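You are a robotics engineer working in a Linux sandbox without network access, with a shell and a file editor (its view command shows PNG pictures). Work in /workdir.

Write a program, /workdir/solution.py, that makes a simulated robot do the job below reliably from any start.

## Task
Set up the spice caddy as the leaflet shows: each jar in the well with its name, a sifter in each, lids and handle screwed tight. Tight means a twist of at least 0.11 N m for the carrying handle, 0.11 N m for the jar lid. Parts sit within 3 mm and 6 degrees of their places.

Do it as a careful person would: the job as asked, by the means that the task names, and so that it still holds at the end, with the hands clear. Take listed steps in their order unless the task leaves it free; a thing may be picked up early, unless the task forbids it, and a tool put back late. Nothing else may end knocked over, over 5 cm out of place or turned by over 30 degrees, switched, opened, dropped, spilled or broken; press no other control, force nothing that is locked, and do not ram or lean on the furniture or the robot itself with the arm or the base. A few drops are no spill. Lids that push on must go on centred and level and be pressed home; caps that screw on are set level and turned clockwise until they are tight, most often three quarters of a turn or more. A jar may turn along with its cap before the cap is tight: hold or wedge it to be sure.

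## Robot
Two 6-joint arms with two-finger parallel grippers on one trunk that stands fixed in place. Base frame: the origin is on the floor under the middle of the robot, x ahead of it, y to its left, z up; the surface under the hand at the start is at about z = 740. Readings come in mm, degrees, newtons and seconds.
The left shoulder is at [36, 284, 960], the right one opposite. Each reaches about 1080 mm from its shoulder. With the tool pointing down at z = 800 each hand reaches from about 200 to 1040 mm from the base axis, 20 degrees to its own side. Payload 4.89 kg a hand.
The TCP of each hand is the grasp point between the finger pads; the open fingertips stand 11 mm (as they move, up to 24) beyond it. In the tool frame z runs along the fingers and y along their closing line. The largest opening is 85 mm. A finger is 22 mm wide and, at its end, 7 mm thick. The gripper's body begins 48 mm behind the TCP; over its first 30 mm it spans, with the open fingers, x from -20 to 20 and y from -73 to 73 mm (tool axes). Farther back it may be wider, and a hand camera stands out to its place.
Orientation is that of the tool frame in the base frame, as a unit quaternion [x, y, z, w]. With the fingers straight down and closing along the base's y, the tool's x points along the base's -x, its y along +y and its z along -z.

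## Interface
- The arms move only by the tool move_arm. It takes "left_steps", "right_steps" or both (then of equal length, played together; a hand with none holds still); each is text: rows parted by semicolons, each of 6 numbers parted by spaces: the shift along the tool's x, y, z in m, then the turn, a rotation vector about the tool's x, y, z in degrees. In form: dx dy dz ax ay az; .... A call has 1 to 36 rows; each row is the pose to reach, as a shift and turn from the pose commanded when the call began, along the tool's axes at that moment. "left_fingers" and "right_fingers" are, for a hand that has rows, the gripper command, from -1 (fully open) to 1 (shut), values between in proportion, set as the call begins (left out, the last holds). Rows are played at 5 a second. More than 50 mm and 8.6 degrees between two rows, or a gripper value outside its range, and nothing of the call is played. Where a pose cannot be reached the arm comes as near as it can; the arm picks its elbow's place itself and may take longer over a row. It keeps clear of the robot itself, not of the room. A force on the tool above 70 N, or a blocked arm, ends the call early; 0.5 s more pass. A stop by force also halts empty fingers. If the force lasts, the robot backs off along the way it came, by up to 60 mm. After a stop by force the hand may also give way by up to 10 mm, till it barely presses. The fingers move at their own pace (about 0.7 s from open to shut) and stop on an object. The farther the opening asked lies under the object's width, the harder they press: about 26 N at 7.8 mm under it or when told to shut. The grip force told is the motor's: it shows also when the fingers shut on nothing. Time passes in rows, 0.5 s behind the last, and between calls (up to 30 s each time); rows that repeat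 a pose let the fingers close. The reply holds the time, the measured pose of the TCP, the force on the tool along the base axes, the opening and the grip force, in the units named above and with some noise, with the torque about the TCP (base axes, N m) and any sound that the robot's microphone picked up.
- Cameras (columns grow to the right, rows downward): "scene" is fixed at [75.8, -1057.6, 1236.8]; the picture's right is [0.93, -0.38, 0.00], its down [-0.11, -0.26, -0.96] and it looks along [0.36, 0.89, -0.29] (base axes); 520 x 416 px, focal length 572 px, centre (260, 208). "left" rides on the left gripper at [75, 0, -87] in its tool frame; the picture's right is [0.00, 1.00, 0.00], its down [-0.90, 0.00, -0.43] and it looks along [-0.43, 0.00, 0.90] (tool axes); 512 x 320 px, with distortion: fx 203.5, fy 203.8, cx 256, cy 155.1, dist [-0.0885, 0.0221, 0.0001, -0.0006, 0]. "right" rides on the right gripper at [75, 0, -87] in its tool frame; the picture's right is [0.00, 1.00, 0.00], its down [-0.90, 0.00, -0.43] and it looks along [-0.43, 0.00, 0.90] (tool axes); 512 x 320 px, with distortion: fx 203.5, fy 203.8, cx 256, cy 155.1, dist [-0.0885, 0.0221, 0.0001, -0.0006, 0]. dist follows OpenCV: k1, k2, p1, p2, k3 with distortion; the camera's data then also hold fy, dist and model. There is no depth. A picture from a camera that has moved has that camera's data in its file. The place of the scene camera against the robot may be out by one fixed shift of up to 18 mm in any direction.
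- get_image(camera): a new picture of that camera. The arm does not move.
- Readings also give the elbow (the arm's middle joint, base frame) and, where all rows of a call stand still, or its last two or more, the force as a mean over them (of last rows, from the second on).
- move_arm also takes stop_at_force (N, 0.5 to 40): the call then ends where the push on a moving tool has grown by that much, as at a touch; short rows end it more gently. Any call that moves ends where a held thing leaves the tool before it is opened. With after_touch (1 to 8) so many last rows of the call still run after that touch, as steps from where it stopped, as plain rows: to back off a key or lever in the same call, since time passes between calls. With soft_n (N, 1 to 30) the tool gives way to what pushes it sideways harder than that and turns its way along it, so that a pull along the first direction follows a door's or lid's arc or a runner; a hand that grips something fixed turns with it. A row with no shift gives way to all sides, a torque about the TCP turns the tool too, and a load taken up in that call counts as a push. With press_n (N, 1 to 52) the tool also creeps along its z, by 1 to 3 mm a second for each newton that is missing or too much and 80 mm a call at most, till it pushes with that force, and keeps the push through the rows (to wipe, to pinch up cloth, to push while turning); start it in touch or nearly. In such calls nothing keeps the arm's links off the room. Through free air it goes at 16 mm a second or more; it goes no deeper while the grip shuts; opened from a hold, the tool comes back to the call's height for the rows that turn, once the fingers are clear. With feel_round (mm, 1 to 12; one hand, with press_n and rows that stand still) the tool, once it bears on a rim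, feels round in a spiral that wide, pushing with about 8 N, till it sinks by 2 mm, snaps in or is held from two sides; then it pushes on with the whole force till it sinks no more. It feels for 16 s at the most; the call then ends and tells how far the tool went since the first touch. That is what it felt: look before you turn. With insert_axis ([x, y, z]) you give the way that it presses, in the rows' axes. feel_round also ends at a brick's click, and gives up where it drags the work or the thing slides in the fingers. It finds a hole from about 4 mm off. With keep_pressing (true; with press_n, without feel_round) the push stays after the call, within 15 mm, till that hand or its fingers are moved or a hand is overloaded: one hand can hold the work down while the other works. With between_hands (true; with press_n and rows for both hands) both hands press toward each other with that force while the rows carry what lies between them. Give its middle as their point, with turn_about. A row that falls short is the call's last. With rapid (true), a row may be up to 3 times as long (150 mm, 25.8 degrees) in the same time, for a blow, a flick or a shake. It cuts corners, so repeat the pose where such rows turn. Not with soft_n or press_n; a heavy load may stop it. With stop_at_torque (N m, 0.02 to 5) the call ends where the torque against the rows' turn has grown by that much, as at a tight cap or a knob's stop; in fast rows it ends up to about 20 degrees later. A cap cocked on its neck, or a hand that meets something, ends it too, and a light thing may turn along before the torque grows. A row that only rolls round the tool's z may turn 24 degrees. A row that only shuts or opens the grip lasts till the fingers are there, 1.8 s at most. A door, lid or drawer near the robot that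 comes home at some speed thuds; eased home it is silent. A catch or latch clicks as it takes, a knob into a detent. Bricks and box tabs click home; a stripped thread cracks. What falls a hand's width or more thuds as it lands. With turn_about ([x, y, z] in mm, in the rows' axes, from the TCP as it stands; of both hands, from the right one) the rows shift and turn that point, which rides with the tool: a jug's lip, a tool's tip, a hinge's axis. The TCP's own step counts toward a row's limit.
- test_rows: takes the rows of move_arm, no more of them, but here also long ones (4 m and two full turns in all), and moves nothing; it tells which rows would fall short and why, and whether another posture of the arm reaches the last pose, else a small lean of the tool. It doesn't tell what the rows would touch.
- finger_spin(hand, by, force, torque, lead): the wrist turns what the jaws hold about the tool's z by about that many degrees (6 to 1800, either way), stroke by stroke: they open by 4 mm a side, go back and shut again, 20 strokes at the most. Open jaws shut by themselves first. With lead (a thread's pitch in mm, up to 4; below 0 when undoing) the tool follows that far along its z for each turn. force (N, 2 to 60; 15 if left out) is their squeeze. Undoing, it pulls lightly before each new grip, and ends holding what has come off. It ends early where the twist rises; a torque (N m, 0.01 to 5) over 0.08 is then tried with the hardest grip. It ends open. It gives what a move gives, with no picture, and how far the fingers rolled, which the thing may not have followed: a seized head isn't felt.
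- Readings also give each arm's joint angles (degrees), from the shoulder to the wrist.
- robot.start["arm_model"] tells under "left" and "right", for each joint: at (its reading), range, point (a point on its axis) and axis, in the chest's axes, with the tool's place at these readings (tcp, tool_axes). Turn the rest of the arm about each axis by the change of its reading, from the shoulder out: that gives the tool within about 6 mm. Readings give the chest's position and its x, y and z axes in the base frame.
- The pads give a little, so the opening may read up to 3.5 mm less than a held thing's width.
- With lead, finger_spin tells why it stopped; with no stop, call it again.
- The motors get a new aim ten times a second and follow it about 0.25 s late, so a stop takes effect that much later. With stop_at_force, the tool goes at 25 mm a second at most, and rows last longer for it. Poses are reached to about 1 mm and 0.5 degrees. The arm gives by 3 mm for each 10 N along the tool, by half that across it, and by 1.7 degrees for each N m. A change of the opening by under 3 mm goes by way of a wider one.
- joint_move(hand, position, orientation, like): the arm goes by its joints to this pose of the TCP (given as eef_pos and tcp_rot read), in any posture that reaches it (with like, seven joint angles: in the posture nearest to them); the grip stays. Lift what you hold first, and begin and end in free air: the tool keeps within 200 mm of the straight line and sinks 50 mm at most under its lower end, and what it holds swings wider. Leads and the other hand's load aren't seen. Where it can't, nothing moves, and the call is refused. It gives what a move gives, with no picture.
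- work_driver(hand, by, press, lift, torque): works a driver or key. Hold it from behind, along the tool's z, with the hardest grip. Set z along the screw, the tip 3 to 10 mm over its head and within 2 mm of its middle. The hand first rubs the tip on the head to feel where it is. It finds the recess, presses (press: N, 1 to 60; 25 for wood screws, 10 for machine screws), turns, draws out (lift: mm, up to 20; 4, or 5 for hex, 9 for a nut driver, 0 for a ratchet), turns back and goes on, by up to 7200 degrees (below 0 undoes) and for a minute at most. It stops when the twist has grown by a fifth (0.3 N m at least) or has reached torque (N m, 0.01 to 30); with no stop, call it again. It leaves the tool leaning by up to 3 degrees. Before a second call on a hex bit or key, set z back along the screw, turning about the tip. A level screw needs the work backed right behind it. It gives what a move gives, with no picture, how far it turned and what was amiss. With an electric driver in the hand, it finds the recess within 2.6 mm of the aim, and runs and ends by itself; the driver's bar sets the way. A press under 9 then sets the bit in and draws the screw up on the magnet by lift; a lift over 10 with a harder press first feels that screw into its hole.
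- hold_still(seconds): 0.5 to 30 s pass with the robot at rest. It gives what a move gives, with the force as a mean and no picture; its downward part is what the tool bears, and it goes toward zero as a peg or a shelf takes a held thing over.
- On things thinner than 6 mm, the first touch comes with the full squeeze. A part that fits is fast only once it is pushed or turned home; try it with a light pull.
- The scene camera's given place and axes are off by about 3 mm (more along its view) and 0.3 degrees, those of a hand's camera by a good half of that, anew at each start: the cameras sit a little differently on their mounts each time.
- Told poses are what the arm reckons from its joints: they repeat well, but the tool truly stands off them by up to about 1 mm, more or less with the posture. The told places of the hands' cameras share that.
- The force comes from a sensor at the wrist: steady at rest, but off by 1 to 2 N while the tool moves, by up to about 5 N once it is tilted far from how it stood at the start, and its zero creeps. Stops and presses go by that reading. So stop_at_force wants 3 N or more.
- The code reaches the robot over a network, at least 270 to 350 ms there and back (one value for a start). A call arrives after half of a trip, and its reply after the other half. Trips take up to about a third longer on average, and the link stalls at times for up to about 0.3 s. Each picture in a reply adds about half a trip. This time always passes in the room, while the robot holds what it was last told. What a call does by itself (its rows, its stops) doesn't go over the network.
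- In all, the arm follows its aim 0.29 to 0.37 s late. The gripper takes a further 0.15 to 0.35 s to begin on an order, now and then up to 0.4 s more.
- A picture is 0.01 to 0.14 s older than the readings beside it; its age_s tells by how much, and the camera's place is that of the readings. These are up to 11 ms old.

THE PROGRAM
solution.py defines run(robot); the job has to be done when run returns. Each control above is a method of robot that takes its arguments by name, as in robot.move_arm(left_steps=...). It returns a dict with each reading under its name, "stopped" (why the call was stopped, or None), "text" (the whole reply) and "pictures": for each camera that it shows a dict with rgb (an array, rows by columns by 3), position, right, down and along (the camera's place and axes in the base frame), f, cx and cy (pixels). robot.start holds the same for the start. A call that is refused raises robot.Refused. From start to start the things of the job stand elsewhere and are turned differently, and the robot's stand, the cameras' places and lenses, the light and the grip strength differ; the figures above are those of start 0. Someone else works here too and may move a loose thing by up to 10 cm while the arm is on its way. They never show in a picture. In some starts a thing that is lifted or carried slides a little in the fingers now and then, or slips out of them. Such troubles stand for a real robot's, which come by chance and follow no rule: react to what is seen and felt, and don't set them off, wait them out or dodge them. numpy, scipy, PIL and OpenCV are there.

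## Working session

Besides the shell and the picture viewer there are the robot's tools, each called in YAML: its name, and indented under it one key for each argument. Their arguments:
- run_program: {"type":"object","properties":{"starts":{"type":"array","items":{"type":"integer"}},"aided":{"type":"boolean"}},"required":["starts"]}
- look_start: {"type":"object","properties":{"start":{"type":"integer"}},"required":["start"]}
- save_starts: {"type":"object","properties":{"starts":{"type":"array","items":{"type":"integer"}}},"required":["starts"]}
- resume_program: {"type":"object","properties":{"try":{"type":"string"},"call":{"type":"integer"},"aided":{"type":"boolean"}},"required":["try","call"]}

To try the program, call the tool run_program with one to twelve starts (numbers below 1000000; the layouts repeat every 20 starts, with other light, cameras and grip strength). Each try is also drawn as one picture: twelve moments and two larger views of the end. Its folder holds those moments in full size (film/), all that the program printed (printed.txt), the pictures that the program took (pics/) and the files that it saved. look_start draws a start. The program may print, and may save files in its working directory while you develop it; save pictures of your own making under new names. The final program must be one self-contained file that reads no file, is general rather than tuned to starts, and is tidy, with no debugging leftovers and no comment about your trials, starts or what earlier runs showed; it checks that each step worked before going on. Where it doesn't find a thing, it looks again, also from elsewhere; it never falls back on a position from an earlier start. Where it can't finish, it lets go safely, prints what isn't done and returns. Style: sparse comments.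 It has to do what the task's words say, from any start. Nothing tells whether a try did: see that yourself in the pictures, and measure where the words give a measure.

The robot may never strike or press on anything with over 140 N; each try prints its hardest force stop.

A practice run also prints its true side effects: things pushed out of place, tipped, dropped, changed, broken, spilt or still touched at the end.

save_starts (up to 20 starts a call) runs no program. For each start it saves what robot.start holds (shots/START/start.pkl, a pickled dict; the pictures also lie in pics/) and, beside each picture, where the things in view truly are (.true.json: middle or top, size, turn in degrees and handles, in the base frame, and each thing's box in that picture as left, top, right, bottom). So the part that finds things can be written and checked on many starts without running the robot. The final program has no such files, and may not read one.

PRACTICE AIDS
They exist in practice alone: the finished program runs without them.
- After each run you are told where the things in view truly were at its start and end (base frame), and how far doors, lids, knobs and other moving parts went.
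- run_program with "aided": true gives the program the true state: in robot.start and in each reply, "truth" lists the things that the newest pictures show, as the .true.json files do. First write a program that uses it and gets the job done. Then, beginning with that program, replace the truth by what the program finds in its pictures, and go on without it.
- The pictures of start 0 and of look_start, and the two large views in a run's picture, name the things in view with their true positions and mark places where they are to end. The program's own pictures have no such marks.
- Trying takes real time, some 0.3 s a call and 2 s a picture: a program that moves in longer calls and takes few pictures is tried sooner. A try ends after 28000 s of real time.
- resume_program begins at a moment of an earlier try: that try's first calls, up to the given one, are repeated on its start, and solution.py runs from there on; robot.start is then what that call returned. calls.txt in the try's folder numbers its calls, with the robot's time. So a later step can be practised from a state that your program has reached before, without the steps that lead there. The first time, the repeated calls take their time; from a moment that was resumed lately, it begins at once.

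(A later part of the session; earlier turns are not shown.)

```bash
cd /workdir; cat dev/p5_job.py
```

```text
from p4_arm import *  #D


# ---------------------------------------------------------------- the job

GRIP_DEPTH = {"handle": 28.0, "jar": 29.0, "sifter": 6.0, "lid": 17.0}
# Per kind: the height of its middle over the caddy's top when set down, the way it goes in,
# and by how much it may seem to stop short of that.
SET_HEIGHT = {"handle": 78.5, "jar": 25.0, "sifter": 76.0, "lid": 78.0}
WAY_IN = {"handle": 8.5, "jar": 25.0, "sifter": 6.0, "lid": 17.0}
SLACK = {"handle": 4.5, "jar": 8.0, "sifter": 3.0, "lid": 3.0}
OVERTRAVEL = 13.0
PLAY = {"handle": 1.2, "jar": 0.7, "sifter": 0.7, "lid": 0.6}
AIM_OFFSET, AIM_SPREAD = (-0.5, 0.0), (1.0, 0.5)
PLAINLY_SEEN = {"handle": 0.38, "jar": 0.42, "sifter": 0.1, "lid": 0.52}
# Angles by which a part may have swung in the fingers, and by how much better it then has to fit the picture.
SWINGS = (((0, -5, 5), 0.04), ((-28, -20, -12, 12, 20, 28), 0.13))
HANDING_OVER, LAST_RESORT = 90.0, 200.0
PITCH = {"handle": 1.0, "lid": 3.0}
THREAD_TURN = {"handle": 1080.0, "lid": 465.0}
TIGHTENING_TORQUE = 0.22
# Stops with the tool upright, where the straight way is not free: the share of that way, and a shift ahead.
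DETOURS = ((0, 0), (1, 0), (0.5, 130), (0, 100), (1, 100), (0.5, -130))
SURVEYS = (((480, 310), (640, 310), (800, 310), (800, 100), (640, 100), (480, 100)),
           ((420, 200), (570, 340), (720, 200), (850, 200), (720, 30), (560, 30)))


def backed(pose, distance):
    return shifted(pose, -distance * pose[:3, 2])


def grip_height(part):
    """How far the TCP stands over the middle of a part that is held from above."""
    return part.top - GRIP_DEPTH[part.kind] + tip_depth(2 * part.radius)


def reaches_from_above(hand, part, pose):
    return all(hand.reaches(hand.posed(apply(pose, UP * (grip_height(part) + rise)), -pose[:3, 2], 0)) for rise in (0, 70))


class Job:
    def __init__(self, robot):
        self.robot, self.world = robot, World()
        self.hands = [Hand(robot, name) for name in HANDS]
        self.holder = None
        self.in_work, self.setters = None, self.hands
        self.stand_checked = False

    def other(self, hand):
        return self.hands[hand is self.hands[0]]

    def nearer_hand(self, place):
        return min(self.hands, key=lambda hand: np.linalg.norm(hand.base - place))

    # ------------------------------------------------------------ getting about

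    def rest_pose(self, hand):
        return pose_of((360, 370 * hand.side, 1200), DOWN)

    def park(self, hand):
        if np.linalg.norm(hand.pose[:3, 3] - self.rest_pose(hand)[:3, 3]) > 20:
            self.travel(hand, self.rest_pose(hand))
            hand.pose = hand.measured()

    def engage(self, hand):
        """Parks the other hand, and this one before it if it is in the way."""
        other = self.other(hand)
        if self.route(other, self.rest_pose(other)) is None:
            self.park(hand)
        self.park(other)

    def move_both(self, goals):
        lines = [hand.line_to(hand.pose, goal) for hand, goal in zip(self.hands, goals)]
        count = max(map(len, lines)) + 1
        steps = {f"{hand.name}_steps": hand.text(hand.rows_to((poses + poses[-1:] * count)[:count]))
                 for hand, poses in zip(self.hands, lines)}
        reply = self.robot.move_arm(**steps)
        DEBUG['clock'] = reply['clock']  #D
        for hand in self.hands:
            hand.reply = reply
            hand.pose = hand.measured()
        for hand in self.hands:
            hand.check_held()

    def surroundings(self, hand, but=(), other_at=None):
        """What a hand has to keep clear of: things that it may come close to, and things that it should not."""
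        world, other = self.world, self.other(hand)
        ground = [box((-2000, 2000), (-2000, 2000), (0, TABLE_Z)), *world.board.hull()]
        other_at = self.rest_pose(other) if other_at is None else other_at
        return ground, world.hulls(but) + world.leaflet, world.walls[:2] + other.solids(other_at)

    @staticmethod
    def clearance(hand, pose, widths, surroundings, load=np.zeros((0, 3))):
        ground, things, large = surroundings
        skin = np.vstack([hand.skin(pose, width) for width in widths])
        loaded = np.vstack([skin, apply(pose, load)])
        return min(4 * gap_to(ground, skin), gap_to(things, loaded), gap_to(large, loaded[::3]) - 10,
                   gap_to(ground + things + large, *hand.links(pose)))

    def route(self, hand, goal, opening=None):
        """A way up, across and down, high enough to pass over every loose thing wherever it may stand."""
        world, start, goal = self.world, hand.pose, hand.eased(goal)
        load = apply(hand.grip, hand.held.shape.skin) if hand.held else np.zeros((0, 3))
        widths = [max(hand.width, opening or 0)]
        surroundings = self.surroundings(hand, other_at=self.other(hand).pose)
        wanted = min([self.clearance(hand, pose, widths, surroundings, load) - 2 for pose in (start, goal)] + [25])
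        lowest, options = min(start[2, 3], goal[2, 3]), []
        if np.linalg.norm((goal - start)[:2, 3]) > 40:
            tallest = max([2 * part.top for part in world.parts if part.seat is None and part is not hand.held] + [50])
            below = max(-(np.vstack([load, gripper_skin(0)]) @ pose[2, :3]).min() for pose in (start, goal))
            lowest = max(lowest, BOARD_Z + tallest + 20 + below)
        for detour, rise in [*(([], rise) for rise in range(0, 300, 20)), *itertools.product(zip(DETOURS), range(0, 300, 70))]:
            a, b = (hand.eased(shifted(pose, UP * max(lowest + rise - pose[2, 3], 0))) for pose in (start, goal))
            via = [hand.posed((a + along * (b - a))[:3, 3] + (ahead, 0, 0), -UP, hand.roll_of(b if along > 0.5 else a))
                   for along, ahead in detour]
            if not all(map(hand.reaches, via)):
                continue
            clear = min(self.clearance(hand, pose, widths, surroundings, load)
                        for ends in zip([a, *via], [*via, b]) for pose in hand.line_to(*ends, 30))
            options.append((clear, [a] * int(a[2, 3] > start[2, 3] + 1) + via + [b] * int(b[2, 3] > goal[2, 3] + 1) + [goal]))
            if clear >= wanted:
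                break
        clear, stops = max(options, key=first)
        return stops if clear >= min(wanted, 6) else None

    def can_get_to(self, hand, approach, goal, opening=None):
        stops = self.route(hand, approach, opening)
        return stops is not None and hand.can_follow(*stops, backed(goal, -4))

    def travel(self, hand, goal, opening=None):
        stops = self.route(hand, goal, opening)
        if stops is None:
            raise Problem(f"the {hand.name} hand has no free way")
        hand.move(*stops, opening=opening, settle=2)

    # ------------------------------------------------------------ looking

    def survey(self, route):
        """Looks over the whole table with both cameras."""
        pictures = []
        for number, (x, y) in enumerate(route):
            goals = [hand.eased(pose_of((x, y - 440 * i, 1070), turn((0, 10 * (x < 700), 0)) @ DOWN))
                     for i, hand in enumerate(self.hands)]
            if number == 0 and self.world.limits is None:
                self.move_both([shifted(hand.pose, UP * max(1070 - hand.pose[2, 3], 0)) for hand in self.hands])
            elif number == 0:
                for hand in self.hands:
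                    self.engage(hand)
            self.move_both(goals)
            pictures.append([hand.picture() for hand in self.hands])
        views = []
        for hand, own in zip(self.hands, zip(*pictures)):
            hand.camera = hand.camera or calibrate(own)
            views += [hand.view_of(picture) for picture in own]
        return views

    def find(self, wanted):
        """Surveys the table, by a second route too if a part is missing. Tells whether any of the wanted things was seen."""
        world, held, caddy_seen = self.world, [hand.held for hand in self.hands], False
        for route in SURVEYS:
            views = self.survey(route)
            if world.limits is None:
                world.find_furniture(views)
            if not caddy_seen:
                world.find_board(views)
                for part in world.parts:
                    if part.seat is None:
                        part.pose = None
                caddy_seen = world.find_caddy(views)
            if caddy_seen:
                world.find_parts(views, but=held)
                note('found', [(p.name, p.centre.round().astype(int).tolist(), round(p.tilt)) for p in world.known() if p.seat is None], 'missing', [p.name for p in world.missing()])  #D
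                if not world.missing(but=held):
                    break
        if world.caddy.pose is None:
            raise Problem("the caddy was not found")
        return caddy_seen and any(thing.pose is not None for thing in wanted)

    def find_part(self, choices):
        """Finds one of the parts: on the table, or else at the caddy, on the side table or against some other thing."""
        if self.find(choices):
            return
        world, searched = self.world, []
        loose = [thing.centre for thing in world.known(but=[world.caddy]) if thing.seat is None]
        aside = grid((450, 740), [world.limits[0, 1] - 90], [TABLE_Z]) if choices[0].is_disc else []
        for place in [*apply(world.caddy.pose, grid((-80, 80), [0], [0])), *aside, *loose]:
            if all(np.linalg.norm(place - earlier) > 100 for earlier in searched):
                searched.append(place)
                if self.inspect(choices[0], place):
                    return
        raise Problem(f"the {choices[0].name} was not found")

    def look(self, hand):
        view = hand.look()
        self.world.forget_moved(view)
        return view

    def look_about(self, hand, place):
        """Three views of a place's neighbourhood."""
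        views = []
        for dx, dy in ((-60, 0), (20, 70), (20, -70)):
            spot = np.clip(place[:2] + (dx, dy), (400, self.world.limits[0, 1]), (860, self.world.limits[1, 1] - 230))
            spots = np.linspace(spot, (500, 300 * hand.side), 40)
            poses = (hand.eased(pose_of((*spot, 1100 if hand.held else 1030), DOWN)) for spot in spots)
            self.travel(hand, next(filter(hand.reaches, poses)), None if hand.held else 85)
            views.append(hand.look())
        return views

    def inspect(self, part, place):
        """Looks closely for a part near a place; it may also have dropped into a seat. Tells whether it was found."""
        world, hand = self.world, self.nearer_hand(place)
        self.engage(hand)
        views = self.look_about(hand, place)
        if np.linalg.norm((place - world.caddy.centre)[:2]) < 190 and (world.track_caddy(*views) or world.find_caddy(views)):
            for jar in world.jars:
                seat = self.seat_for(part, jar)
                vacant = all(other.kind != part.kind for other in world.stack_at(seat[0, 3]))
                if vacant and sum(self.sits(part, seat, view, PLAINLY_SEEN[part.kind]) for view in views) >= 2:
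                    part.pose, part.seat = world.caddy.pose @ seat, seat if part.spice in (None, jar.spice) else None
                    return True
        world.locate(part, views, place)
        if part.pose is not None: self.compare(part, part.pose, 'inspect')  #D
        return part.pose is not None

    def dump(self, problem):  #D
        import pickle  #D
        note('SETBACK', problem); w = self.world  #D
        pickle.dump(dict(parts=[(p.pose, p.seat) for p in w.parts], caddy=w.caddy.pose, board=w.board.pose, limits=w.limits, solids=[[(s.pose, s.half) for s in g] for g in (w.walls, w.leaflet)], hands=[(h.pose, h.width, h.held and w.parts.index(h.held), h.grip) for h in self.hands]), open('state%d.pkl' % DEBUG['clock'], 'wb'))  #D
    def compare(self, thing, pose, tag):  #D
        names = {'handle': 'carrying handle', 'lid': 'jar lid', 'sifter': 'sifter insert', 'caddy': 'spice caddy'}  #D
        true = [t for t in DEBUG['truth'] or [] if t['name'] == names.get(thing.name, thing.name)]  #D
        if true:  #D
            c = pose[:3, 3] - pose[:3, 2] * 11.5 * (thing.kind == 'caddy')  #D
            t = min(true, key=lambda t: np.linalg.norm(c - t['centre']))  #D
            note('  TRUE', tag, thing.name, t['centre'], 'err', c - t['centre'], 'tilt %.1f/%d' % (angle_between(pose[:3, 2], UP), t['tilt']), 'yaw %.1f/%d' % (bearing(pose[:3, 0]), t['yaw']))  #D

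    # ------------------------------------------------------------ picking up

    @staticmethod
    def grips(part, pose):
        """Poses of the tool from which a part that lies so may be taken, each with a cost."""
        tip, tilt = tip_depth(2 * part.radius), angle_between(pose[:3, 2], UP)
        top = pose_of(UP * grip_height(part), DOWN)
        around = range(0, 360, 90 if part.kind == "jar" else 15)
        level = bearing(np.cross(UP, pose[:3, 2]) @ pose[:3, :3])
        level -= wrap(level, 90) * (part.kind == "jar")
        spots = {"jar": (2, -30), "handle": (60,), "lid": (0,), "sifter": (3,)}[part.kind]
        depths = {"jar": (10, 7), "handle": (15, 9)}.get(part.kind, (11,) if 60 <= tilt < 120 else (7, 3, 1.5))
        leans = (25,) if tilt < 8 else (15, 0, -25) if tilt < 60 else (45, 35, 55, 0, -25, -45) if tilt <= 172 else (45, 35, 55, 0)
        lowest = apply(pose, part.shape.skin)[:, 2].min() + 1.5
        found = [(pose @ pose_of(UP * short, turn(UP * angle)) @ top, 12 * short)
                 for short in ((0, 4.5) if part.kind == "jar" else (0,)) for angle in around if tilt < 8]
        for hinge, flip in itertools.product([level] if 8 <= tilt <= 172 else around, (-90, 90)):
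            spin = turn(UP * (hinge + flip))
            if 8 <= tilt < 60:
                found += [(pose @ pose_of(rotation=turn(UP * off) @ spin) @ top, abs(off) / 5)
                          for off in (0, -20, 20, -45, 45, 90) if off % 90 == 0 or part.kind != "jar"]
            for lean, height in itertools.product(leans, spots):
                if height != spots[0] and tilt - lean < 80:
                    continue
                spot = apply(pose, UP * height)
                rotation = pose[:3, :3] @ turn(heading(hinge) * (lean - tilt)) @ spin @ DOWN
                corner = rotation @ (np.clip(-20 * rotation[2, 0], -11, 11), 0, tip)
                cost = 25 + abs(lean - 45) / 5 + 80 * (tilt - lean > 60) - 10 * rotation[2, 0] + (spots[0] - height) / 2
                cost += LAST_RESORT * (tilt < 8) + 70 * (tilt - lean > 150)
                # The pads' lowest corner comes that deep under the spot.
                found += [(pose_of(spot - UP * depth - corner, rotation), cost - depth / 2)
                          for depth in {min(spot[2] - lowest, depth) for depth in depths}]
        return found

    def grip_options(self, hand, part, pose, without=()):
        """The grips for which there is room: cost, tool pose and opening."""
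< truncated lines 273-647 >
...oblem(f"the {part.name} does not sit in its place")

    def fit_in(self, choices, jar=None):
        """Takes one of the parts to its place. If need be, it is first stood up or brought within the other hand's reach."""
        for _ in range(7):
            loose = [part for part in choices if part.seat is None]
            if all(part.pose is None for part in loose):
                return self.find_part(loose)
            seat = self.world.caddy.pose @ self.seat_for(loose[0], jar)
            self.setters = [hand for hand in self.hands if reaches_from_above(hand, loose[0], seat)] or self.hands
            if self.in_work not in loose or self.in_work.pose is None:
                self.in_work = min((part for part in loose if part.pose is not None), key=self.awkwardness)
            hand = self.pick(self.in_work)
            if hand in self.setters and angle_between(hand.grip[:3, 2], -UP) < 5:
                return self.insert(hand, jar)
            self.put_aside(hand)
        raise Problem(f"the {self.in_work.name} does not stay upright")

    def is_handy(self, part, pose):
        """Whether a hand that reaches the part's seat could take it from above."""
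        return any(reaches_from_above(hand, part, pose) for hand in self.setters)

    def awkwardness(self, part):
        room = gap_to(self.world.hulls(but=[part]), apply(part.pose, part.shape.skin))
        handy = self.is_handy(part, pose_of(part.centre))
        return part.tilt / 10 - min(room, 30) - 15 * handy + part.failures * 20 - 500 * self.world.over_caddy(part.centre)

    # ------------------------------------------------------------ screwing

    @staticmethod
    def turning_pose(hand, part, roll):
        return hand.posed(part.centre + part.axis * grip_height(part), -part.axis, roll)

    def free_rolls(self, hand, part, surroundings):
        """The widest span of the last joint in which the hand is clear at a seated part."""
        rolls = np.arange(-165, 166, 5)
        poses = [self.turning_pose(hand, part, roll) for roll in rolls]
        free = [hand.reaches(pose) and self.clearance(hand, pose, [2 * part.radius + 10], surroundings) > 3 for pose in poses]
        spans = [[roll for roll, _ in run] for is_free, run in itertools.groupby(zip(rolls, free), key=second) if is_free]
        outward = part.centre - self.world.caddy.centre
        return max(spans, default=[], key=lambda span: len(span) + 4 * (
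            self.turning_pose(hand, part, np.mean(span))[:2, 0] @ outward[:2] > 0))

    def plan_hold(self, parts):
        """The hand that turns the parts, and a pose in which the other presses on the caddy's far end."""
        world, options = self.world, []
        for turner in self.hands:
            holder = self.other(turner)
            poses = [self.turning_pose(turner, part, 0) for part in parts]
            if not all(turner.reaches(pose) for pose in poses):
                continue
            sweep = [cylinder(80, -180, 0), cylinder(105, -200, -75)]
            busy = [solid.placed(pose) for pose in poses for solid in sweep]
            busy += [solid for pose in poses for d in (0, 80) for solid in turner.solids(backed(pose, d))]
            for end in (-1, 1):
                if any(part.seat[0, 3] * end > 20 for part in parts):
                    continue
                stack = world.stack_at(126 * end)
                spot = (126 * end, 0, max(thing.seat[2, 3] + thing.top for thing in stack)) if stack else (155 * end, 0, 0)
                spot = apply(world.caddy.pose, spot)
                ground, things, _ = self.surroundings(holder, but=[world.caddy, *stack])
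                for angle, lean in itertools.product(range(0, 360, 30), (25, 40)):
                    rotation = turn(UP * angle) @ turn((0, lean, 0)) @ DOWN
                    pose = pose_of(spot - rotation @ (-8, 0, tip_depth(0) - 0.5), rotation)
                    if holder.reaches(pose) and holder.reaches(shifted(pose, UP * 150)):
                        clear = self.clearance(holder, pose, [0], (ground, things, world.walls[:2] + busy))
                        options.append((abs(holder.roll_of(pose)) / 30 + lean / 10 - min(clear, 35), clear, turner, pose))
        if not options or min(options, key=first)[1] < 0:
            raise Problem("the caddy cannot be held")
        note('plan_hold', 'clear %.1f' % min(options, key=first)[1], min(options, key=first)[2].name, 'turns')  #D
        return min(options, key=first)[2:]

    def hold_caddy(self, parts):
        """Presses the caddy down with one hand. Returns the other."""
        caddy = self.world.caddy
        turner, pose = self.plan_hold(parts)
        holder, relative = self.other(turner), inverse(caddy.pose) @ pose
        self.engage(holder)
        self.hover(holder, lambda: shifted(caddy.pose @ relative, UP * 50), 0)
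        pose = caddy.pose @ relative
        holder.move(shifted(pose, UP * 8), settle=1, step=25)
        self.holder = holder
        if not holder.feel(shifted(pose, UP * -16), 6.0, 3.0):
            raise Problem("the caddy was not felt under the fingers")
        holder.call(np.zeros((6, 6)), press_n=15, keep_pressing=True, insert_axis=[float(v) for v in -holder.pose[2, :3]])
        return turner

    def let_go_of_caddy(self):
        holder, self.holder = self.holder, None
        if holder:
            turner = self.other(holder)
            if self.route(turner, self.rest_pose(turner)):
                self.park(turner)
            holder.pose = holder.measured()
            holder.move(shifted(holder.pose, UP * 16), step=3)
            holder.move(backed(shifted(holder.pose, UP * 20), 40))

    def stroke(self, hand, part, span, angle, **options):
        """Grips a seated part, turns it by up to that angle and lets go. Tells whether the twist stopped it."""
        opening = 2 * part.radius + 10
        angle = float(np.clip(angle, span[0] - span[-1], span[-1] - span[0]))
        roll = hand.roll_of(hand.pose)
        back = roll - np.clip(roll, span[0] + max(angle, 0), span[-1] + min(angle, 0))
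        if abs(back) > 1:
            hand.roll(back)
        hand.close_on(part, opening)
        angle, stopped = hand.roll(angle, pitch=PITCH[part.kind], **options)
        part.turned += angle
        note('  turned %.0f' % part.turned, stopped)  #D
        hand.set_fingers(opening)
        return stopped

    def reach_round(self, hand, part, roll, opening):
        """Brings the open fingers down round a seated part."""
        self.hover(hand, lambda: backed(self.turning_pose(hand, part, roll), GRIP_DEPTH[part.kind] + 45), opening)
        goal = self.turning_pose(hand, part, roll)
        hand.move(backed(goal, GRIP_DEPTH[part.kind] + 5))
        if hand.feel(goal, 6.0) > 2.5:
            raise Problem(f"the fingers met something beside the {part.name}")

    def screw(self, hand, part):
        """Turns fast along most of the thread, then slowly until the twist is reached twice at one angle."""
        world, full = self.world, THREAD_TURN[part.kind]

        def free_span():
            span = self.free_rolls(hand, part, self.surroundings(hand, world.stack_at(part.seat[0, 3]), self.other(hand).pose))
            if len(span) < 6:
                raise Problem(f"there is no room to turn the {part.name}")
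            return span

        span = free_span()
        across = [roll for roll in span if abs(self.turning_pose(hand, part, roll)[:3, 0] @ world.caddy.pose[:3, 1]) > 0.95]
        entry = min(across, key=abs) if across else np.mean(span)
        self.reach_round(hand, part, entry, 2 * part.radius + 10)
        span = free_span()
        note('screw', part.name, hand.name, span[0], span[-1])  #D
        stopped, stops = False, [-np.inf]
        while not stopped and part.turned < full - 35:
            stopped = self.stroke(hand, part, span, full - 30 - part.turned, step=16, stop_at_torque=0.13)
        while part.turned < full + 200 and (len(stops) < 2 or stops[-1] - stops[-2] > 15):
            if self.stroke(hand, part, span, 50 if len(stops) < 2 else 24, step=1.5, stop_at_torque=TIGHTENING_TORQUE):
                stops.append(part.turned)
        part.tight = full - 150 < part.turned < full + 200
        while not part.tight and part.turned > -60:
            self.stroke(hand, part, span, -70 - part.turned, step=16)
        part.seat[2, 3] = SET_HEIGHT[part.kind] - part.tight * PITCH[part.kind] * full / 360
        if abs(entry - hand.roll_of(hand.pose)) > 1:
            hand.roll(hand.roll_of(hand.pose) - entry)
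        hand.move(hand.eased(backed(hand.pose, GRIP_DEPTH[part.kind] + 45)), settle=2, step=30)
        view = hand.look()
        world.track_caddy(view)
        self.compare(world.caddy, world.caddy.pose, 'screwed')  #D
        self.sits(part, part.seat, view)  #D
        if not part.tight:
            part.seat, part.turned = None, 0.0
            raise Problem(f"the {part.name} did not run down its thread")

    def tighten(self, parts):
        turner = self.hold_caddy(parts)
        for part in parts:
            self.in_work = part
            self.screw(turner, part)
        self.let_go_of_caddy()

    def steady_caddy(self):
        """Lifts the caddy a little way by its handle if it stands where it could tip over."""
        self.stand_checked = True
        world, handle, place = self.world, self.world.handle, self.world.steady_place()
        if place is None:
            return
        note('steady', place[:3, 3] - world.caddy.centre, bearing(place[:3, 0]) - bearing(world.caddy.pose[:3, 0]))  #D
        hand, opening = self.nearer_hand(handle.centre), 2 * handle.radius + 16
        roll = max(range(-90, 91, 10), key=lambda roll: abs(self.turning_pose(hand, handle, roll)[:3, 0] @ place[:3, 1]))
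        self.engage(hand)
        self.reach_round(hand, handle, roll, opening)
        hand.close_on(handle, opening)
        goal = place @ inverse(world.caddy.pose) @ hand.pose
        try:
            hand.move(shifted(hand.pose, UP * 18), shifted(goal, UP * 18), step=8)
            hand.feel(shifted(goal, UP * -2), 6.0, 3.0)
            world.set_caddy(place)
        finally:
            hand.set_fingers(opening)
        self.hover(hand, lambda: backed(self.turning_pose(hand, handle, roll), GRIP_DEPTH["handle"] + 45))

    # ------------------------------------------------------------ the steps

    def recover(self):
        """Brings the hands clear and empty after a step went wrong."""
        for hand in self.hands:
            if hand is not self.holder and hand.pose[2, 3] < 1000:
                hand.pose = hand.measured()
                ways = [hand.eased(backed(shifted(hand.pose, UP * rise), 50 - rise)) for rise in (0, 25, 50)]
                ways.append(shifted(hand.pose, 60 * unit((self.rest_pose(hand) - hand.pose)[:3, 3])))
                hand.move(next(filter(hand.can_follow, ways), ways[-1]), step=20)
        self.let_go_of_caddy()
        for hand in self.hands:
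            if hand.held:
                self.put_aside(hand)

    def look_again(self):
        """Finds out what became of the part in work. After several failures it is left to a new survey."""
        part, self.in_work = self.in_work, None
        if part and not part.turned:
            place, part.fell_at = part.fell_at if part.pose is None else part.centre, None
            part.seat, part.failures = None, part.failures + 1
            if place is None or part.failures % 3 == 0:
                part.pose = None
            else:
                self.inspect(part, place)

    def open_steps(self):
        """What is still to do, in the leaflet's order: words, method and its arguments."""
        world = self.world

        def on(jar, kind):
            return [part for part in world.stack_at(WELLS[jar.spice]) if part.kind == kind]

        if world.handle.seat is None:
            yield "set the handle on its stud", self.fit_in, [world.handle]
        if not world.handle.tight:
            yield "tighten the handle", self.tighten, [world.handle]
        if world.handle.tight and not self.stand_checked:
            yield "stand the caddy firmly", self.steady_caddy
        inner_first = sorted(world.jars, key=lambda jar: abs(WELLS[jar.spice]))
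        for jar in inner_first:
            if jar.seat is None:
                yield f"put the {jar.name} in its well", self.fit_in, [jar], jar
        for jar in inner_first:
            if not on(jar, "sifter"):
                yield f"put a sifter in the {jar.name}", self.fit_in, world.sifters, jar
        for pair in (world.jars[1::-1], world.jars[2:]):
            for jar in pair:
                if not on(jar, "lid"):
                    yield f"set a lid on the {jar.name}", self.fit_in, world.lids, jar
            for jar in pair:
                if not any(lid.tight for lid in on(jar, "lid")):
                    loose = [lid for each in pair for lid in on(each, "lid") if not lid.tight]
                    yield f"tighten the lid of the {jar.name}", self.tighten, loose

    def work(self):
        setbacks, upset = collections.Counter(), False
        while step := next(self.open_steps(), None):
            words, method, *arguments = step
            note('STEP', words)  #D
            try:
                if upset:
                    self.recover()
                    self.look_again()
                    upset = False
                    continue
                method(*arguments)
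                self.in_work = None
                for hand in self.hands:
                    hand.guard = {}
            except (Problem, self.robot.Refused) as problem:
                print(f"Setback: {problem}.")
                self.dump(problem)  #D
                upset = True
                setbacks[words] += 1
                if setbacks[words] >= 7 or DEBUG['clock'] > 3000: return  #D
                if setbacks[words] >= 10:
                    return

    def set_down_here(self, hand):
        """Lets go of a part for which no better spot was found, on whatever is under it."""
        if hand.held:
            hand.feel(shifted(hand.pose, UP * (TABLE_Z - hand.pose[2, 3])))
            self.release(hand)
            hand.move(backed(hand.pose, 70), step=25)

    def withdraw(self):
        for method, *arguments in ((self.recover,), *itertools.product((self.set_down_here, self.engage), self.hands)):
            try:
                method(*arguments)
            except (Problem, self.robot.Refused) as problem:
                print(f"Setback: {problem}.")
                self.dump(problem)  #D


def run(robot):
    DEBUG['on'] = True  #D
    import atexit, pickle  #D
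    job = Job(robot)
    try: job.work(); job.withdraw()  #D
    finally: pickle.dump(DEBUG['shots'], open('shots.pkl', 'wb')); job.work = job.withdraw = lambda: 0  #D
    job.work()
    job.withdraw()
    left = [step[0] for step in job.open_steps()]
    print(f"Not done: {'; '.join(left)}." if left else "The spice caddy is set up.")
```

```bash
cd /workdir; sed -n 272,650p dev/p5_job.py
```

```text
        """The grips for which there is room: cost, tool pose and opening."""
        width, surroundings, options = 2 * part.radius, self.surroundings(hand, but=[part, *without]), []
        for goal, cost in self.grips(part, pose):
            if options and cost > LAST_RESORT or not (hand.reaches(goal) and hand.reaches(backed(goal, 45))):
                continue
            cost += abs(hand.roll_of(goal)) / 25 + max(-hand.side * (pose[1, 3] - self.world.caddy.centre[1]), 0) / 8
            for spare in (26, 12):
                clear = self.clearance(hand, goal, (width, width + spare), surroundings)
                if clear > 1:
                    clear = min(clear, *(self.clearance(hand, backed(goal, d), [width + spare], surroundings) for d in (40, 80)))
                if clear > 1:
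                    options.append((cost - 2 * min(clear, 18) - spare, goal, width + spare))
                if clear > 11:
                    break
        return options

    def plan_pick(self, part):
        """The best hand, tool pose and opening for a part; after failures, others."""
        options = sorted(((cost + HANDING_OVER * (part.tilt < 60 and hand not in self.setters), goal, opening, hand)
                          for hand in self.hands for cost, goal, opening in self.grip_options(hand, part, part.pose)), key=first)
        skipped = 2 * max(part.failures - 1, 0) % max(len(options), 1)
        for _, goal, opening, hand in (options[skipped:] + options[:skipped])[:40]:
            self.engage(hand)
            if self.can_get_to(hand, backed(goal, 50 + GRIP_DEPTH[part.kind]), goal, opening):
                note('plan_pick', part.name, hand.name, '%.0f' % _, opening, 'tilt %.0f' % part.tilt)  #D
                return hand, goal, opening
        if part is self.in_work:
            self.make_room(part)
        raise Problem(f"the {part.name} could not be reached")

    def make_room(self, part):
        """Puts aside the jars that hem the part in, or its nearest loose neighbour, or else pushes it into the open."""
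        world, skin = self.world, apply(part.pose, part.shape.skin)
        neighbours = [(gap_to(other.hull(), skin), other) for other in world.known(but=[world.caddy, part]) if other.seat is None]
        gap, neighbour = min(neighbours, key=first, default=(np.inf, None))
        if (world.over_caddy(part.centre) or part.failures > 3) and (jars := self.jars_in_the_way(part, skin)):
            for jar in jars:
                jar.seat = None
                world.set_caddy(world.caddy.pose)
                self.put_aside(self.pick(jar))
            self.put_aside(self.pick(part))
        elif gap < 55 and part.failures < 4:
            self.put_aside(self.pick(neighbour))
        elif part.failures and gap_to(world.hulls(but=[part]) + world.leaflet + world.walls[:2], skin) < 40:
            self.push_free(part)

    def jars_in_the_way(self, part, skin):
        """The fewest seated jars without which the part could be gripped; if possible, none that it leans on."""
        world = self.world
        gaps = {jar: gap_to(jar.hull(), skin[skin[:, 2] > part.centre[2]]) for jar in world.jars if jar.seat is not None}
        close = sorted((jar for jar in gaps if gaps[jar] < 45), key=gaps.get, reverse=True)
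        for jars in [*zip(close), close]:
            stacks = [thing for jar in jars for thing in world.stack_at(jar.seat[0, 3])]
            if any(self.grip_options(hand, part, part.pose, stacks) for hand in self.hands):
                return jars
        return []

    def ways_out(self, part, body):
        """Level shifts that give the points of a part more room, the best first."""
        world = self.world
        things, found = world.hulls(but=[part]) + world.leaflet + world.walls, []
        barriers = things + world.board.hull()
        for way in (heading(angle) * distance for angle in range(0, 360, 15) for distance in (45, 70)):
            room = gap_to(things, body + way)
            if room > gap_to(things, body) + 12 and all(
                    gap_to([solid], np.vstack([body + way * along for along in (0.25, 0.5, 0.75, 1)]))
                    > min(gap_to([solid], body), 0) - 3 for solid in barriers):
                found.append((np.linalg.norm(way) / 5 - min(room, 40), way))
        return list(map(second, sorted(found, key=first)))

    def pushes(self, part):
        """Pushes of the part's thick end for which the shut fingers have room: hand, start pose and shift."""
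        spot, skin = apply(part.pose, UP * 60 * (part.kind == "handle")), apply(part.pose, part.shape.skin)
        body = skin[np.linalg.norm(skin - spot, axis=1) < 30] if part.kind == "handle" else skin
        spot[2] = min(spot[2], body[:, 2].min() + 14)
        for way, lean, roll, hand in itertools.product(self.ways_out(part, body), (0, 30), (0, 90, 180, 270), self.hands):
            rotation = turn(UP * bearing(way)) @ turn((0, -lean, 0)) @ turn(UP * roll) @ DOWN
            in_line = body[np.abs((body - spot) @ unit(np.cross(UP, way))) < 14]
            tip = spot + unit(way) * (((in_line - spot) @ unit(way)).min() - 17)
            start, surroundings = pose_of(tip - rotation[:, 2] * tip_depth(0), rotation), self.surroundings(hand, but=[part])
            poses = [backed(start, 90), backed(start, 45), start, shifted(start, way / 2), shifted(start, way)]
            if gap_to(part.hull(), hand.skin(start, 0)) > 2 and all(
                    hand.reaches(pose) and self.clearance(hand, pose, [0], surroundings) > 1 for pose in poses):
                yield hand, start, way

    def push_free(self, part):
        for hand, start, way in itertools.islice(self.pushes(part), 12):
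            self.engage(hand)
            if self.can_get_to(hand, backed(start, 90), start):
                note('push', part.name, hand.name, start[:3, 3], start[:3, 2], way)  #D
                self.travel(hand, backed(start, 90), 0)
                if not hand.feel(start):
                    hand.feel(shifted(start, way), 6.0, 3.0)
                    part.pose = shifted(part.pose, (hand.pose - start)[:3, 3])
                    hand.move(start, step=10)
                hand.move(backed(start, 90), step=20)
                return

    def pick(self, part):
        world = self.world
        for _ in range(6):
            hand, planned, opening = self.plan_pick(part)
            self.engage(hand)
            self.travel(hand, backed(planned, 50 + GRIP_DEPTH[part.kind]), opening)
            view = hand.look()
            if not world.track(part, [view]):
                if not self.inspect(part, part.centre) or part.seat is not None:
                    raise Problem(f"the {part.name} is not where it was")
                continue
            self.compare(part, part.pose, 'pick')  #D
            goal = min(map(first, self.grips(part, part.pose)), key=lambda pose: mismatch(pose, planned))
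            if mismatch(goal, planned) < 12 and not world.proves_upside_down(part, view):
                break
        else:
            raise Problem(f"the {part.name} does not stay in one place")
        hand.move(backed(goal, 16 + GRIP_DEPTH[part.kind]))
        if hand.feel(goal, 6.0) > 2.5:
            raise Problem(f"the fingers met something on the way to the {part.name}")
        hand.close_on(part, opening)
        hand.held, hand.grip, part.pose = part, self.squared(inverse(hand.pose) @ part.pose), None
        hand.move(shifted(hand.pose, UP * 5), hand.eased(shifted(backed(hand.pose, 15), UP * 30)), step=20)
        return hand

    @staticmethod
    def squared(grip):
        """The pose in which the closing fingers leave a part: in their middle and square to them."""
        axis = unit(grip[:3, 2] * (1, 0, 1))
        return pose_of(grip[:3, 3] * (1, 0, 1), np.stack([np.cross((0, 1, 0), axis), (0, 1, 0), axis], 1))

    def measure_grip(self, hand, view):
        """Fits the held part's pose between the fingers, where it may have slid. Tells whether that worked."""
        part, bare, expected, axes = hand.held, copy.copy(view), view.tool @ hand.grip, view.tool[:3, :3]
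        bare.blockers = view.blockers[:-len(part.shape.hull)]
        from_above = angle_between(hand.grip[:3, 2], -UP) < 22
        if part.kind == "sifter" and from_above:
            found = [(*fit_holes(shifted(expected, -slide * UP), bare), slide) for slide in (0, 2, 4)]
            pose, darkness, _ = min(found, key=lambda each: np.linalg.norm((each[0] - expected)[:2, 3]) + 0.4 * each[2])
            if darkness < 0.6:
                starts = [pose_of(expected[:3, 3], turn(axes[:, 1] * swing) @ expected[:3, :3]) for swing in range(-24, 25, 6)]
                pose, darkness = max((fit_holes(start, bare, 8) for start in starts), key=second)
            seen = darkness > 0.35
            results = [darkness]  #D
        else:
            pose, agree, _ = fit(part.shape, expected, [bare], (2, 0.2, 0.5, 0.2, 3 if part.top > 20 else 0.3, 0.2), axes=axes)
            results = [agree]  #D
            for swings, margin in [((0,), 0.04)] if part.kind == "handle" else SWINGS:
                starts = [shifted(view.tool @ pose_of(UP * 17, turn((0, swing, 0))) @ shifted(hand.grip, UP * -17), -slide * UP)
                          for slide in (-6, -3, 0, 3, 6, 9) for swing in swings]
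                moved = max((fit(part.shape, start, [bare], (3, 0.2, 3, 0.2, 4, 0.2), axes=axes) for start in starts), key=second)
                results.append(moved[1])  #D
                if moved[1] > agree + margin:
                    pose, agree, _ = moved
            seen = agree > 0.25
            if part.kind == "handle" and from_above:
                pose, contrast = fit_collar(pose, bare)
                seen = seen and contrast > 0.1
                results.append(contrast)  #D
        d = inverse(view.tool) @ pose  #D
        note('grip', part.name, d[:3, 3] - hand.grip[:3, 3], turn_vector(d[:3, :3] @ hand.grip[:3, :3].T), ['%.2f' % r for r in results])  #D
        self.compare(part, pose, 'held')  #D
        if seen:
            hand.grip = inverse(view.tool) @ pose
        return seen

    # ------------------------------------------------------------ putting down

    def release(self, hand, spare=12):
        part, hand.held = hand.held, None
        part.pose = hand.pose @ hand.grip
        hand.set_fingers(2 * part.radius + spare)

    def free_place(self, hand, tilt):
        """A pose with that tilt in which the held part can be put on the table, and taken up again."""
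        world, part, surroundings = self.world, hand.held, self.surroundings(hand)
        spots = grid(np.arange(420, 860, 20), np.arange(world.limits[0, 1] + 150, world.limits[1, 1] - 200, 20), [BOARD_Z + 15])
        room = np.min([solid.distance(spots) for solid in surroundings[1]], 0)
        cost = np.linalg.norm((spots - hand.pose[:3, 3])[:, :2], axis=1) - 5 * np.minimum(room, 95)
        cost += 1000 * np.array([not self.is_handy(part, pose_of(spot + UP * 70)) for spot in spots])
        usable = (room > 55) & (np.abs(world.past_board(spots) - 10) > 55)
        swing = np.degrees(np.arctan2(hand.grip[0, 2], -hand.grip[2, 2]))
        rotation = DOWN @ turn((0, swing - np.copysign(tilt, swing), 0)) @ hand.grip[:3, :3]
        load, options = apply(hand.grip, part.shape.skin), []
        for spot in spots[usable][np.argsort(cost[usable])][:240:3]:
            for spin in (turn(UP * angle) for angle in range(0, 360, 20)):
                place = pose_of(world.settled(part, spin @ rotation, spot[None])[0], spin @ rotation)
                goal = place @ inverse(hand.grip)
                if goal[2, 2] < -0.4 and hand.reaches(goal) and hand.reaches(shifted(backed(goal, 70), UP * 100)):
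                    clear = self.clearance(hand, shifted(goal, UP * 8), [2 * part.radius + 24], surroundings, load)
                    again = [0] if clear < 8 or tilt % 180 == 0 else map(first, self.grip_options(hand, part, place))
                    if clear >= 8 and min(again, default=np.inf) < 15:
                        options.append((mismatch(goal, hand.pose) / 20 - min(clear, 25), place))
            if len(options) > 8:
                break
        goals = ((place, place @ inverse(hand.grip)) for _, place in sorted(options, key=first))
        return next((place for place, goal in goals if self.can_get_to(hand, shifted(goal, UP * 35), goal)), None)

    def put_aside(self, hand):
        """Stands the held part upright on a free spot; if the grip does not allow that, lays it on its side."""
        part = hand.held
        hand.move(hand.pose, settle=1)
        self.measure_grip(hand, self.look(hand))
        places = (self.free_place(hand, tilt) for tilt in {"sifter": (0, 80, 92, 180), "lid": (0, 90, 180)}.get(part.kind, (0, 90)))
        place = next((place for place in places if place is not None), None)
        if place is None:
            raise Problem(f"there is no free spot for the {part.name}")
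        self.travel(hand, shifted(place @ inverse(hand.grip), UP * 35))
        measured = self.measure_grip(hand, self.look(hand))
        goal = place @ inverse(hand.grip)
        hand.move(shifted(goal, UP * (16 if measured else 34)))
        hand.feel(shifted(goal, UP * -5), 4.0, 2.5)
        note('put_aside', part.name, place[:3, 3], place[:3, 2], 'left %.1f' % (hand.pose[2, 3] - goal[2, 3] + 5))  #D
        self.release(hand, 24)
        part.pose, part.failures = place, min(part.failures, 1)
        hand.move(backed(hand.pose, 70), step=25)

    @staticmethod
    def seat_for(part, jar):
        if part.kind == "handle":
            return pose_of(UP * SET_HEIGHT["handle"])
        return pose_of((WELLS[jar.spice], 0, SET_HEIGHT[part.kind]))

    def plan_place(self, hand, seat):
        """The seat, turned so that the hand is clear there and its camera sees the caddy."""
        world, part = self.world, hand.held
        surroundings, options = self.surroundings(hand, world.stack_at(seat[0, 3])), []
        for angle in range(0, 360, 90 if part.kind == "jar" else 10):
            spun = seat @ pose_of(rotation=turn(UP * angle))
            goal = world.caddy.pose @ spun @ inverse(hand.grip)
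            if hand.reaches(goal) and hand.reaches(backed(goal, 60)):
                clear = min(self.clearance(hand, backed(goal, d), [2 * part.radius + 12], surroundings)
                            for d in (12 * (part.kind == "jar"), 20, 40, 70))
                towards_camera = goal[:3, 0] @ world.caddy.pose[:3, :3]
                blind = abs(towards_camera[0]) + 2 * max(-towards_camera[0] * np.sign(seat[0, 3]), 0)
                options.append((abs(hand.roll_of(goal)) / 40 + 6 * blind - 3 * min(clear, 12), clear, spun))
        if not options or min(options, key=first)[1] < 1:
            raise Problem(f"the place of the {part.name} cannot be reached")
        note('plan_place', part.name, 'clear %.1f' % min(options, key=first)[1])  #D
        return min(options, key=first)[2]

    def find_caddy_again(self, hand):
        if not self.world.find_caddy(self.look_about(hand, self.world.caddy.centre)):
            if not self.find([self.world.caddy]):
                raise Problem("the caddy was not found")
            self.engage(hand)

    def hover(self, hand, plan, opening=None):
        """Brings the hand to a pose that is planned from the caddy's, and measures the caddy from there."""
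        world = self.world
        for _ in range(4):
            goal, before = plan(), world.caddy.pose
            self.travel(hand, goal, opening)
            view = self.look(hand)
            if not world.track_caddy(view):
                self.find_caddy_again(hand)
            elif mismatch(world.caddy.pose, before) < 12:
                self.compare(world.caddy, world.caddy.pose, 'hover')  #D
                return view
        raise Problem("the caddy could not be measured")

    def sits(self, part, seat, view, least_agreement=0.3):
        """Whether the view shows a part at its seat."""
        caddy = self.world.caddy
        expected = caddy.pose @ seat
        if part.kind == "sifter":
            pose, agree = fit_holes(expected, view)
        else:
            others = self.world.hulls(but=[part, *self.world.stack_at(seat[0, 3])])
            pose, agree, _ = fit(part.shape, expected, [view], SEATED, others, caddy.pose[:3, :3])
            if part.kind == "lid" and agree < 0.58 and any(fit(part.shape, askew, [view], (2, 2, 2, 5, 5, 5), others)[1] > agree
                                                           for askew in self.world.cocked(part, seat[0, 3])):
                note('askew', '%.2f' % agree)  #D
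                return False
        d = inverse(caddy.pose) @ pose  #D
        note('seated', part.name, d[:3, 3] - seat[:3, 3], turn_vector(d[:3, :3] @ seat[:3, :3].T), '%.2f' % agree)  #D
        self.compare(part, pose, 'seated')  #D
        return agree > least_agreement and np.linalg.norm((pose - expected)[:3, 3]) < (4 if agree > 0.3 else 2.5)

    def check_vacant(self, part, seat, view):
        """A sifter or lid that went astray may have dropped into this very seat."""
        twins = [other for other in self.world.parts if other.name == part.name and other is not part]
        strays = [twin for twin in twins if twin.seat is None and (twin.failures or twin.pose is None)]
        if strays and self.sits(part, seat, view, max(PLAINLY_SEEN[part.kind], 0.25)):
            stray = max(strays, key=lambda other: other.pose is None)
            stray.pose, stray.seat = self.world.caddy.pose @ seat, seat
            raise Problem(f"a {part.name} sits there already")

    def aim_at_sifter(self, seat, view):
        """Shifts a lid's seat to the sifter as it is seen, since a jar has play in its well."""
        world = self.world
        sifter = next(part for part in world.stack_at(seat[0, 3]) if part.kind == "sifter")
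        pose, darkness = fit_holes(sifter.pose, view)
        note('aim', pose[:3, 3] - sifter.centre, '%.2f' % darkness)  #D
        self.compare(sifter, pose, 'aim')  #D
        if darkness < 0.17:
            sifter.seat = sifter.pose = None
            raise Problem("a jar has lost its sifter")
        return shifted(seat, (pose[:3, 3] - sifter.centre) @ world.caddy.pose[:3, :3])

    def touch_down(self, hand, aim, seat):
        """Lowers the held part until it touches. Returns how far it stays over its seat."""
        world, resting = self.world, self.world.caddy.pose
        short = hand.feel(shifted(aim, -OVERTRAVEL * world.caddy.axis), 4.0, 3.0) - OVERTRAVEL
        # A caddy that rests on the board's edge tips under the touch.
        if short < SLACK[hand.held.kind] and world.caddy.tilt > 1.2 and world.track_caddy(hand.look()):
            note('rocked', '%.1f' % short, '%.1f' % ((resting - world.caddy.pose) @ seat)[2, 3])  #D
            short += max(((resting - world.caddy.pose) @ seat)[2, 3] - 1, 0)
            world.set_caddy(resting)
        return short

    def has_caught(self, hand, seat):
        """Lifts the held lid a little. Tells whether the jar comes along."""
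        world, stack = self.world, self.world.stack_at(seat[0, 3])
        jar, axis = stack[0], world.caddy.axis
        hand.move(shifted(hand.pose, 16 * axis), settle=2, step=8)
        view, others = hand.look(), world.hulls(but=stack)
        stays, follows = (fit(jar.shape, shifted(jar.pose, rise * axis), [view], SEATED, others)[1] for rise in (0, 15))
        note('caught?', hand.held.name, '%.2f %.2f' % (stays, follows))  #D
        self.compare(jar, jar.pose, 'host')  #D
        return follows > stays + 0.08

    def lower_into(self, hand, seat):
        """Tries the likeliest spots for the held part, one after another. Tells whether it went in."""
        kind, axis = hand.held.kind, self.world.caddy.axis
        goal, above = self.world.caddy.pose @ seat @ inverse(hand.grip), axis * (WAY_IN[kind] + 6)
        offsets = grid(np.arange(-4.4, 3.5, 0.2), np.arange(-2.6, 2.7, 0.2), [0])
        belief = (1 + np.square((offsets[:, :2] - AIM_OFFSET) / AIM_SPREAD).sum(1) / 4) ** -3
        apart = np.linalg.norm(offsets[:, None] - offsets, axis=2)
        enters = 1 / (1 + (apart / PLAY[kind]) ** 6)
        way = shifted(goal, above + 14 * axis)
        for _ in range(12):
            best = (enters @ belief).argmax()
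            aim = goal @ pose_of(offsets[best])
            hand.move(way, shifted(aim, above), settle=1, step=25)
            short, way = self.touch_down(hand, aim, seat), shifted(aim, above)
            note('insert', hand.held.name, offsets[best], 'short %.1f' % short)  #D
            if 1 - OVERTRAVEL < short < SLACK[kind]:
                return True
            if kind == "lid" and self.has_caught(hand, seat):
                hand.feel(shifted(hand.pose, -19 * axis), 4.0, 3.0)
                return True
            if short < 0:
                break
            belief *= 1 - 0.98 * enters[best]
            if kind == "lid":
                passes_sifter = 1 / (1 + (apart[best] / 1.6) ** 6)
                belief *= 0.2 + (passes_sifter if short < 11 else 1 - passes_sifter)
        hand.move(shifted(way, 20 * axis), step=20)
        return False

    def insert(self, hand, jar):
        world, part = self.world, hand.held
        lookout = UP * (WAY_IN[part.kind] + {"handle": 25, "jar": 25, "sifter": 45, "lid": 78}[part.kind])

        def above_seat():
            return world.caddy.pose @ shifted(self.plan_place(hand, self.seat_for(part, jar)), lookout) @ inverse(hand.grip)

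        for _ in range(2):
            view = self.hover(hand, above_seat)
            if not self.measure_grip(hand, view) or angle_between(hand.grip[:3, 2], -UP) > 7:
                raise Problem(f"the {part.name} does not sit well in the fingers")
            seat = self.plan_place(hand, self.seat_for(part, jar))
            self.check_vacant(part, seat, view)
            if part.kind == "lid":
                seat = self.aim_at_sifter(seat, view)
            if self.lower_into(hand, seat):
                break
        else:
            raise Problem(f"the {part.name} does not go in")
        self.release(hand)
        part.seat = seat
        hand.move(hand.eased(shifted(hand.pose, world.caddy.axis * (GRIP_DEPTH[part.kind] + 50))), settle=2, step=30)
        view = hand.look()
        world.track_caddy(view)
        if not self.sits(part, seat, view):
            part.seat = None
            raise Problem(f"the {part.name} does not sit in its place")

    def fit_in(self, choices, jar=None):
        """Takes one of the parts to its place. If need be, it is first stood up or brought within the other hand's reach."""
```

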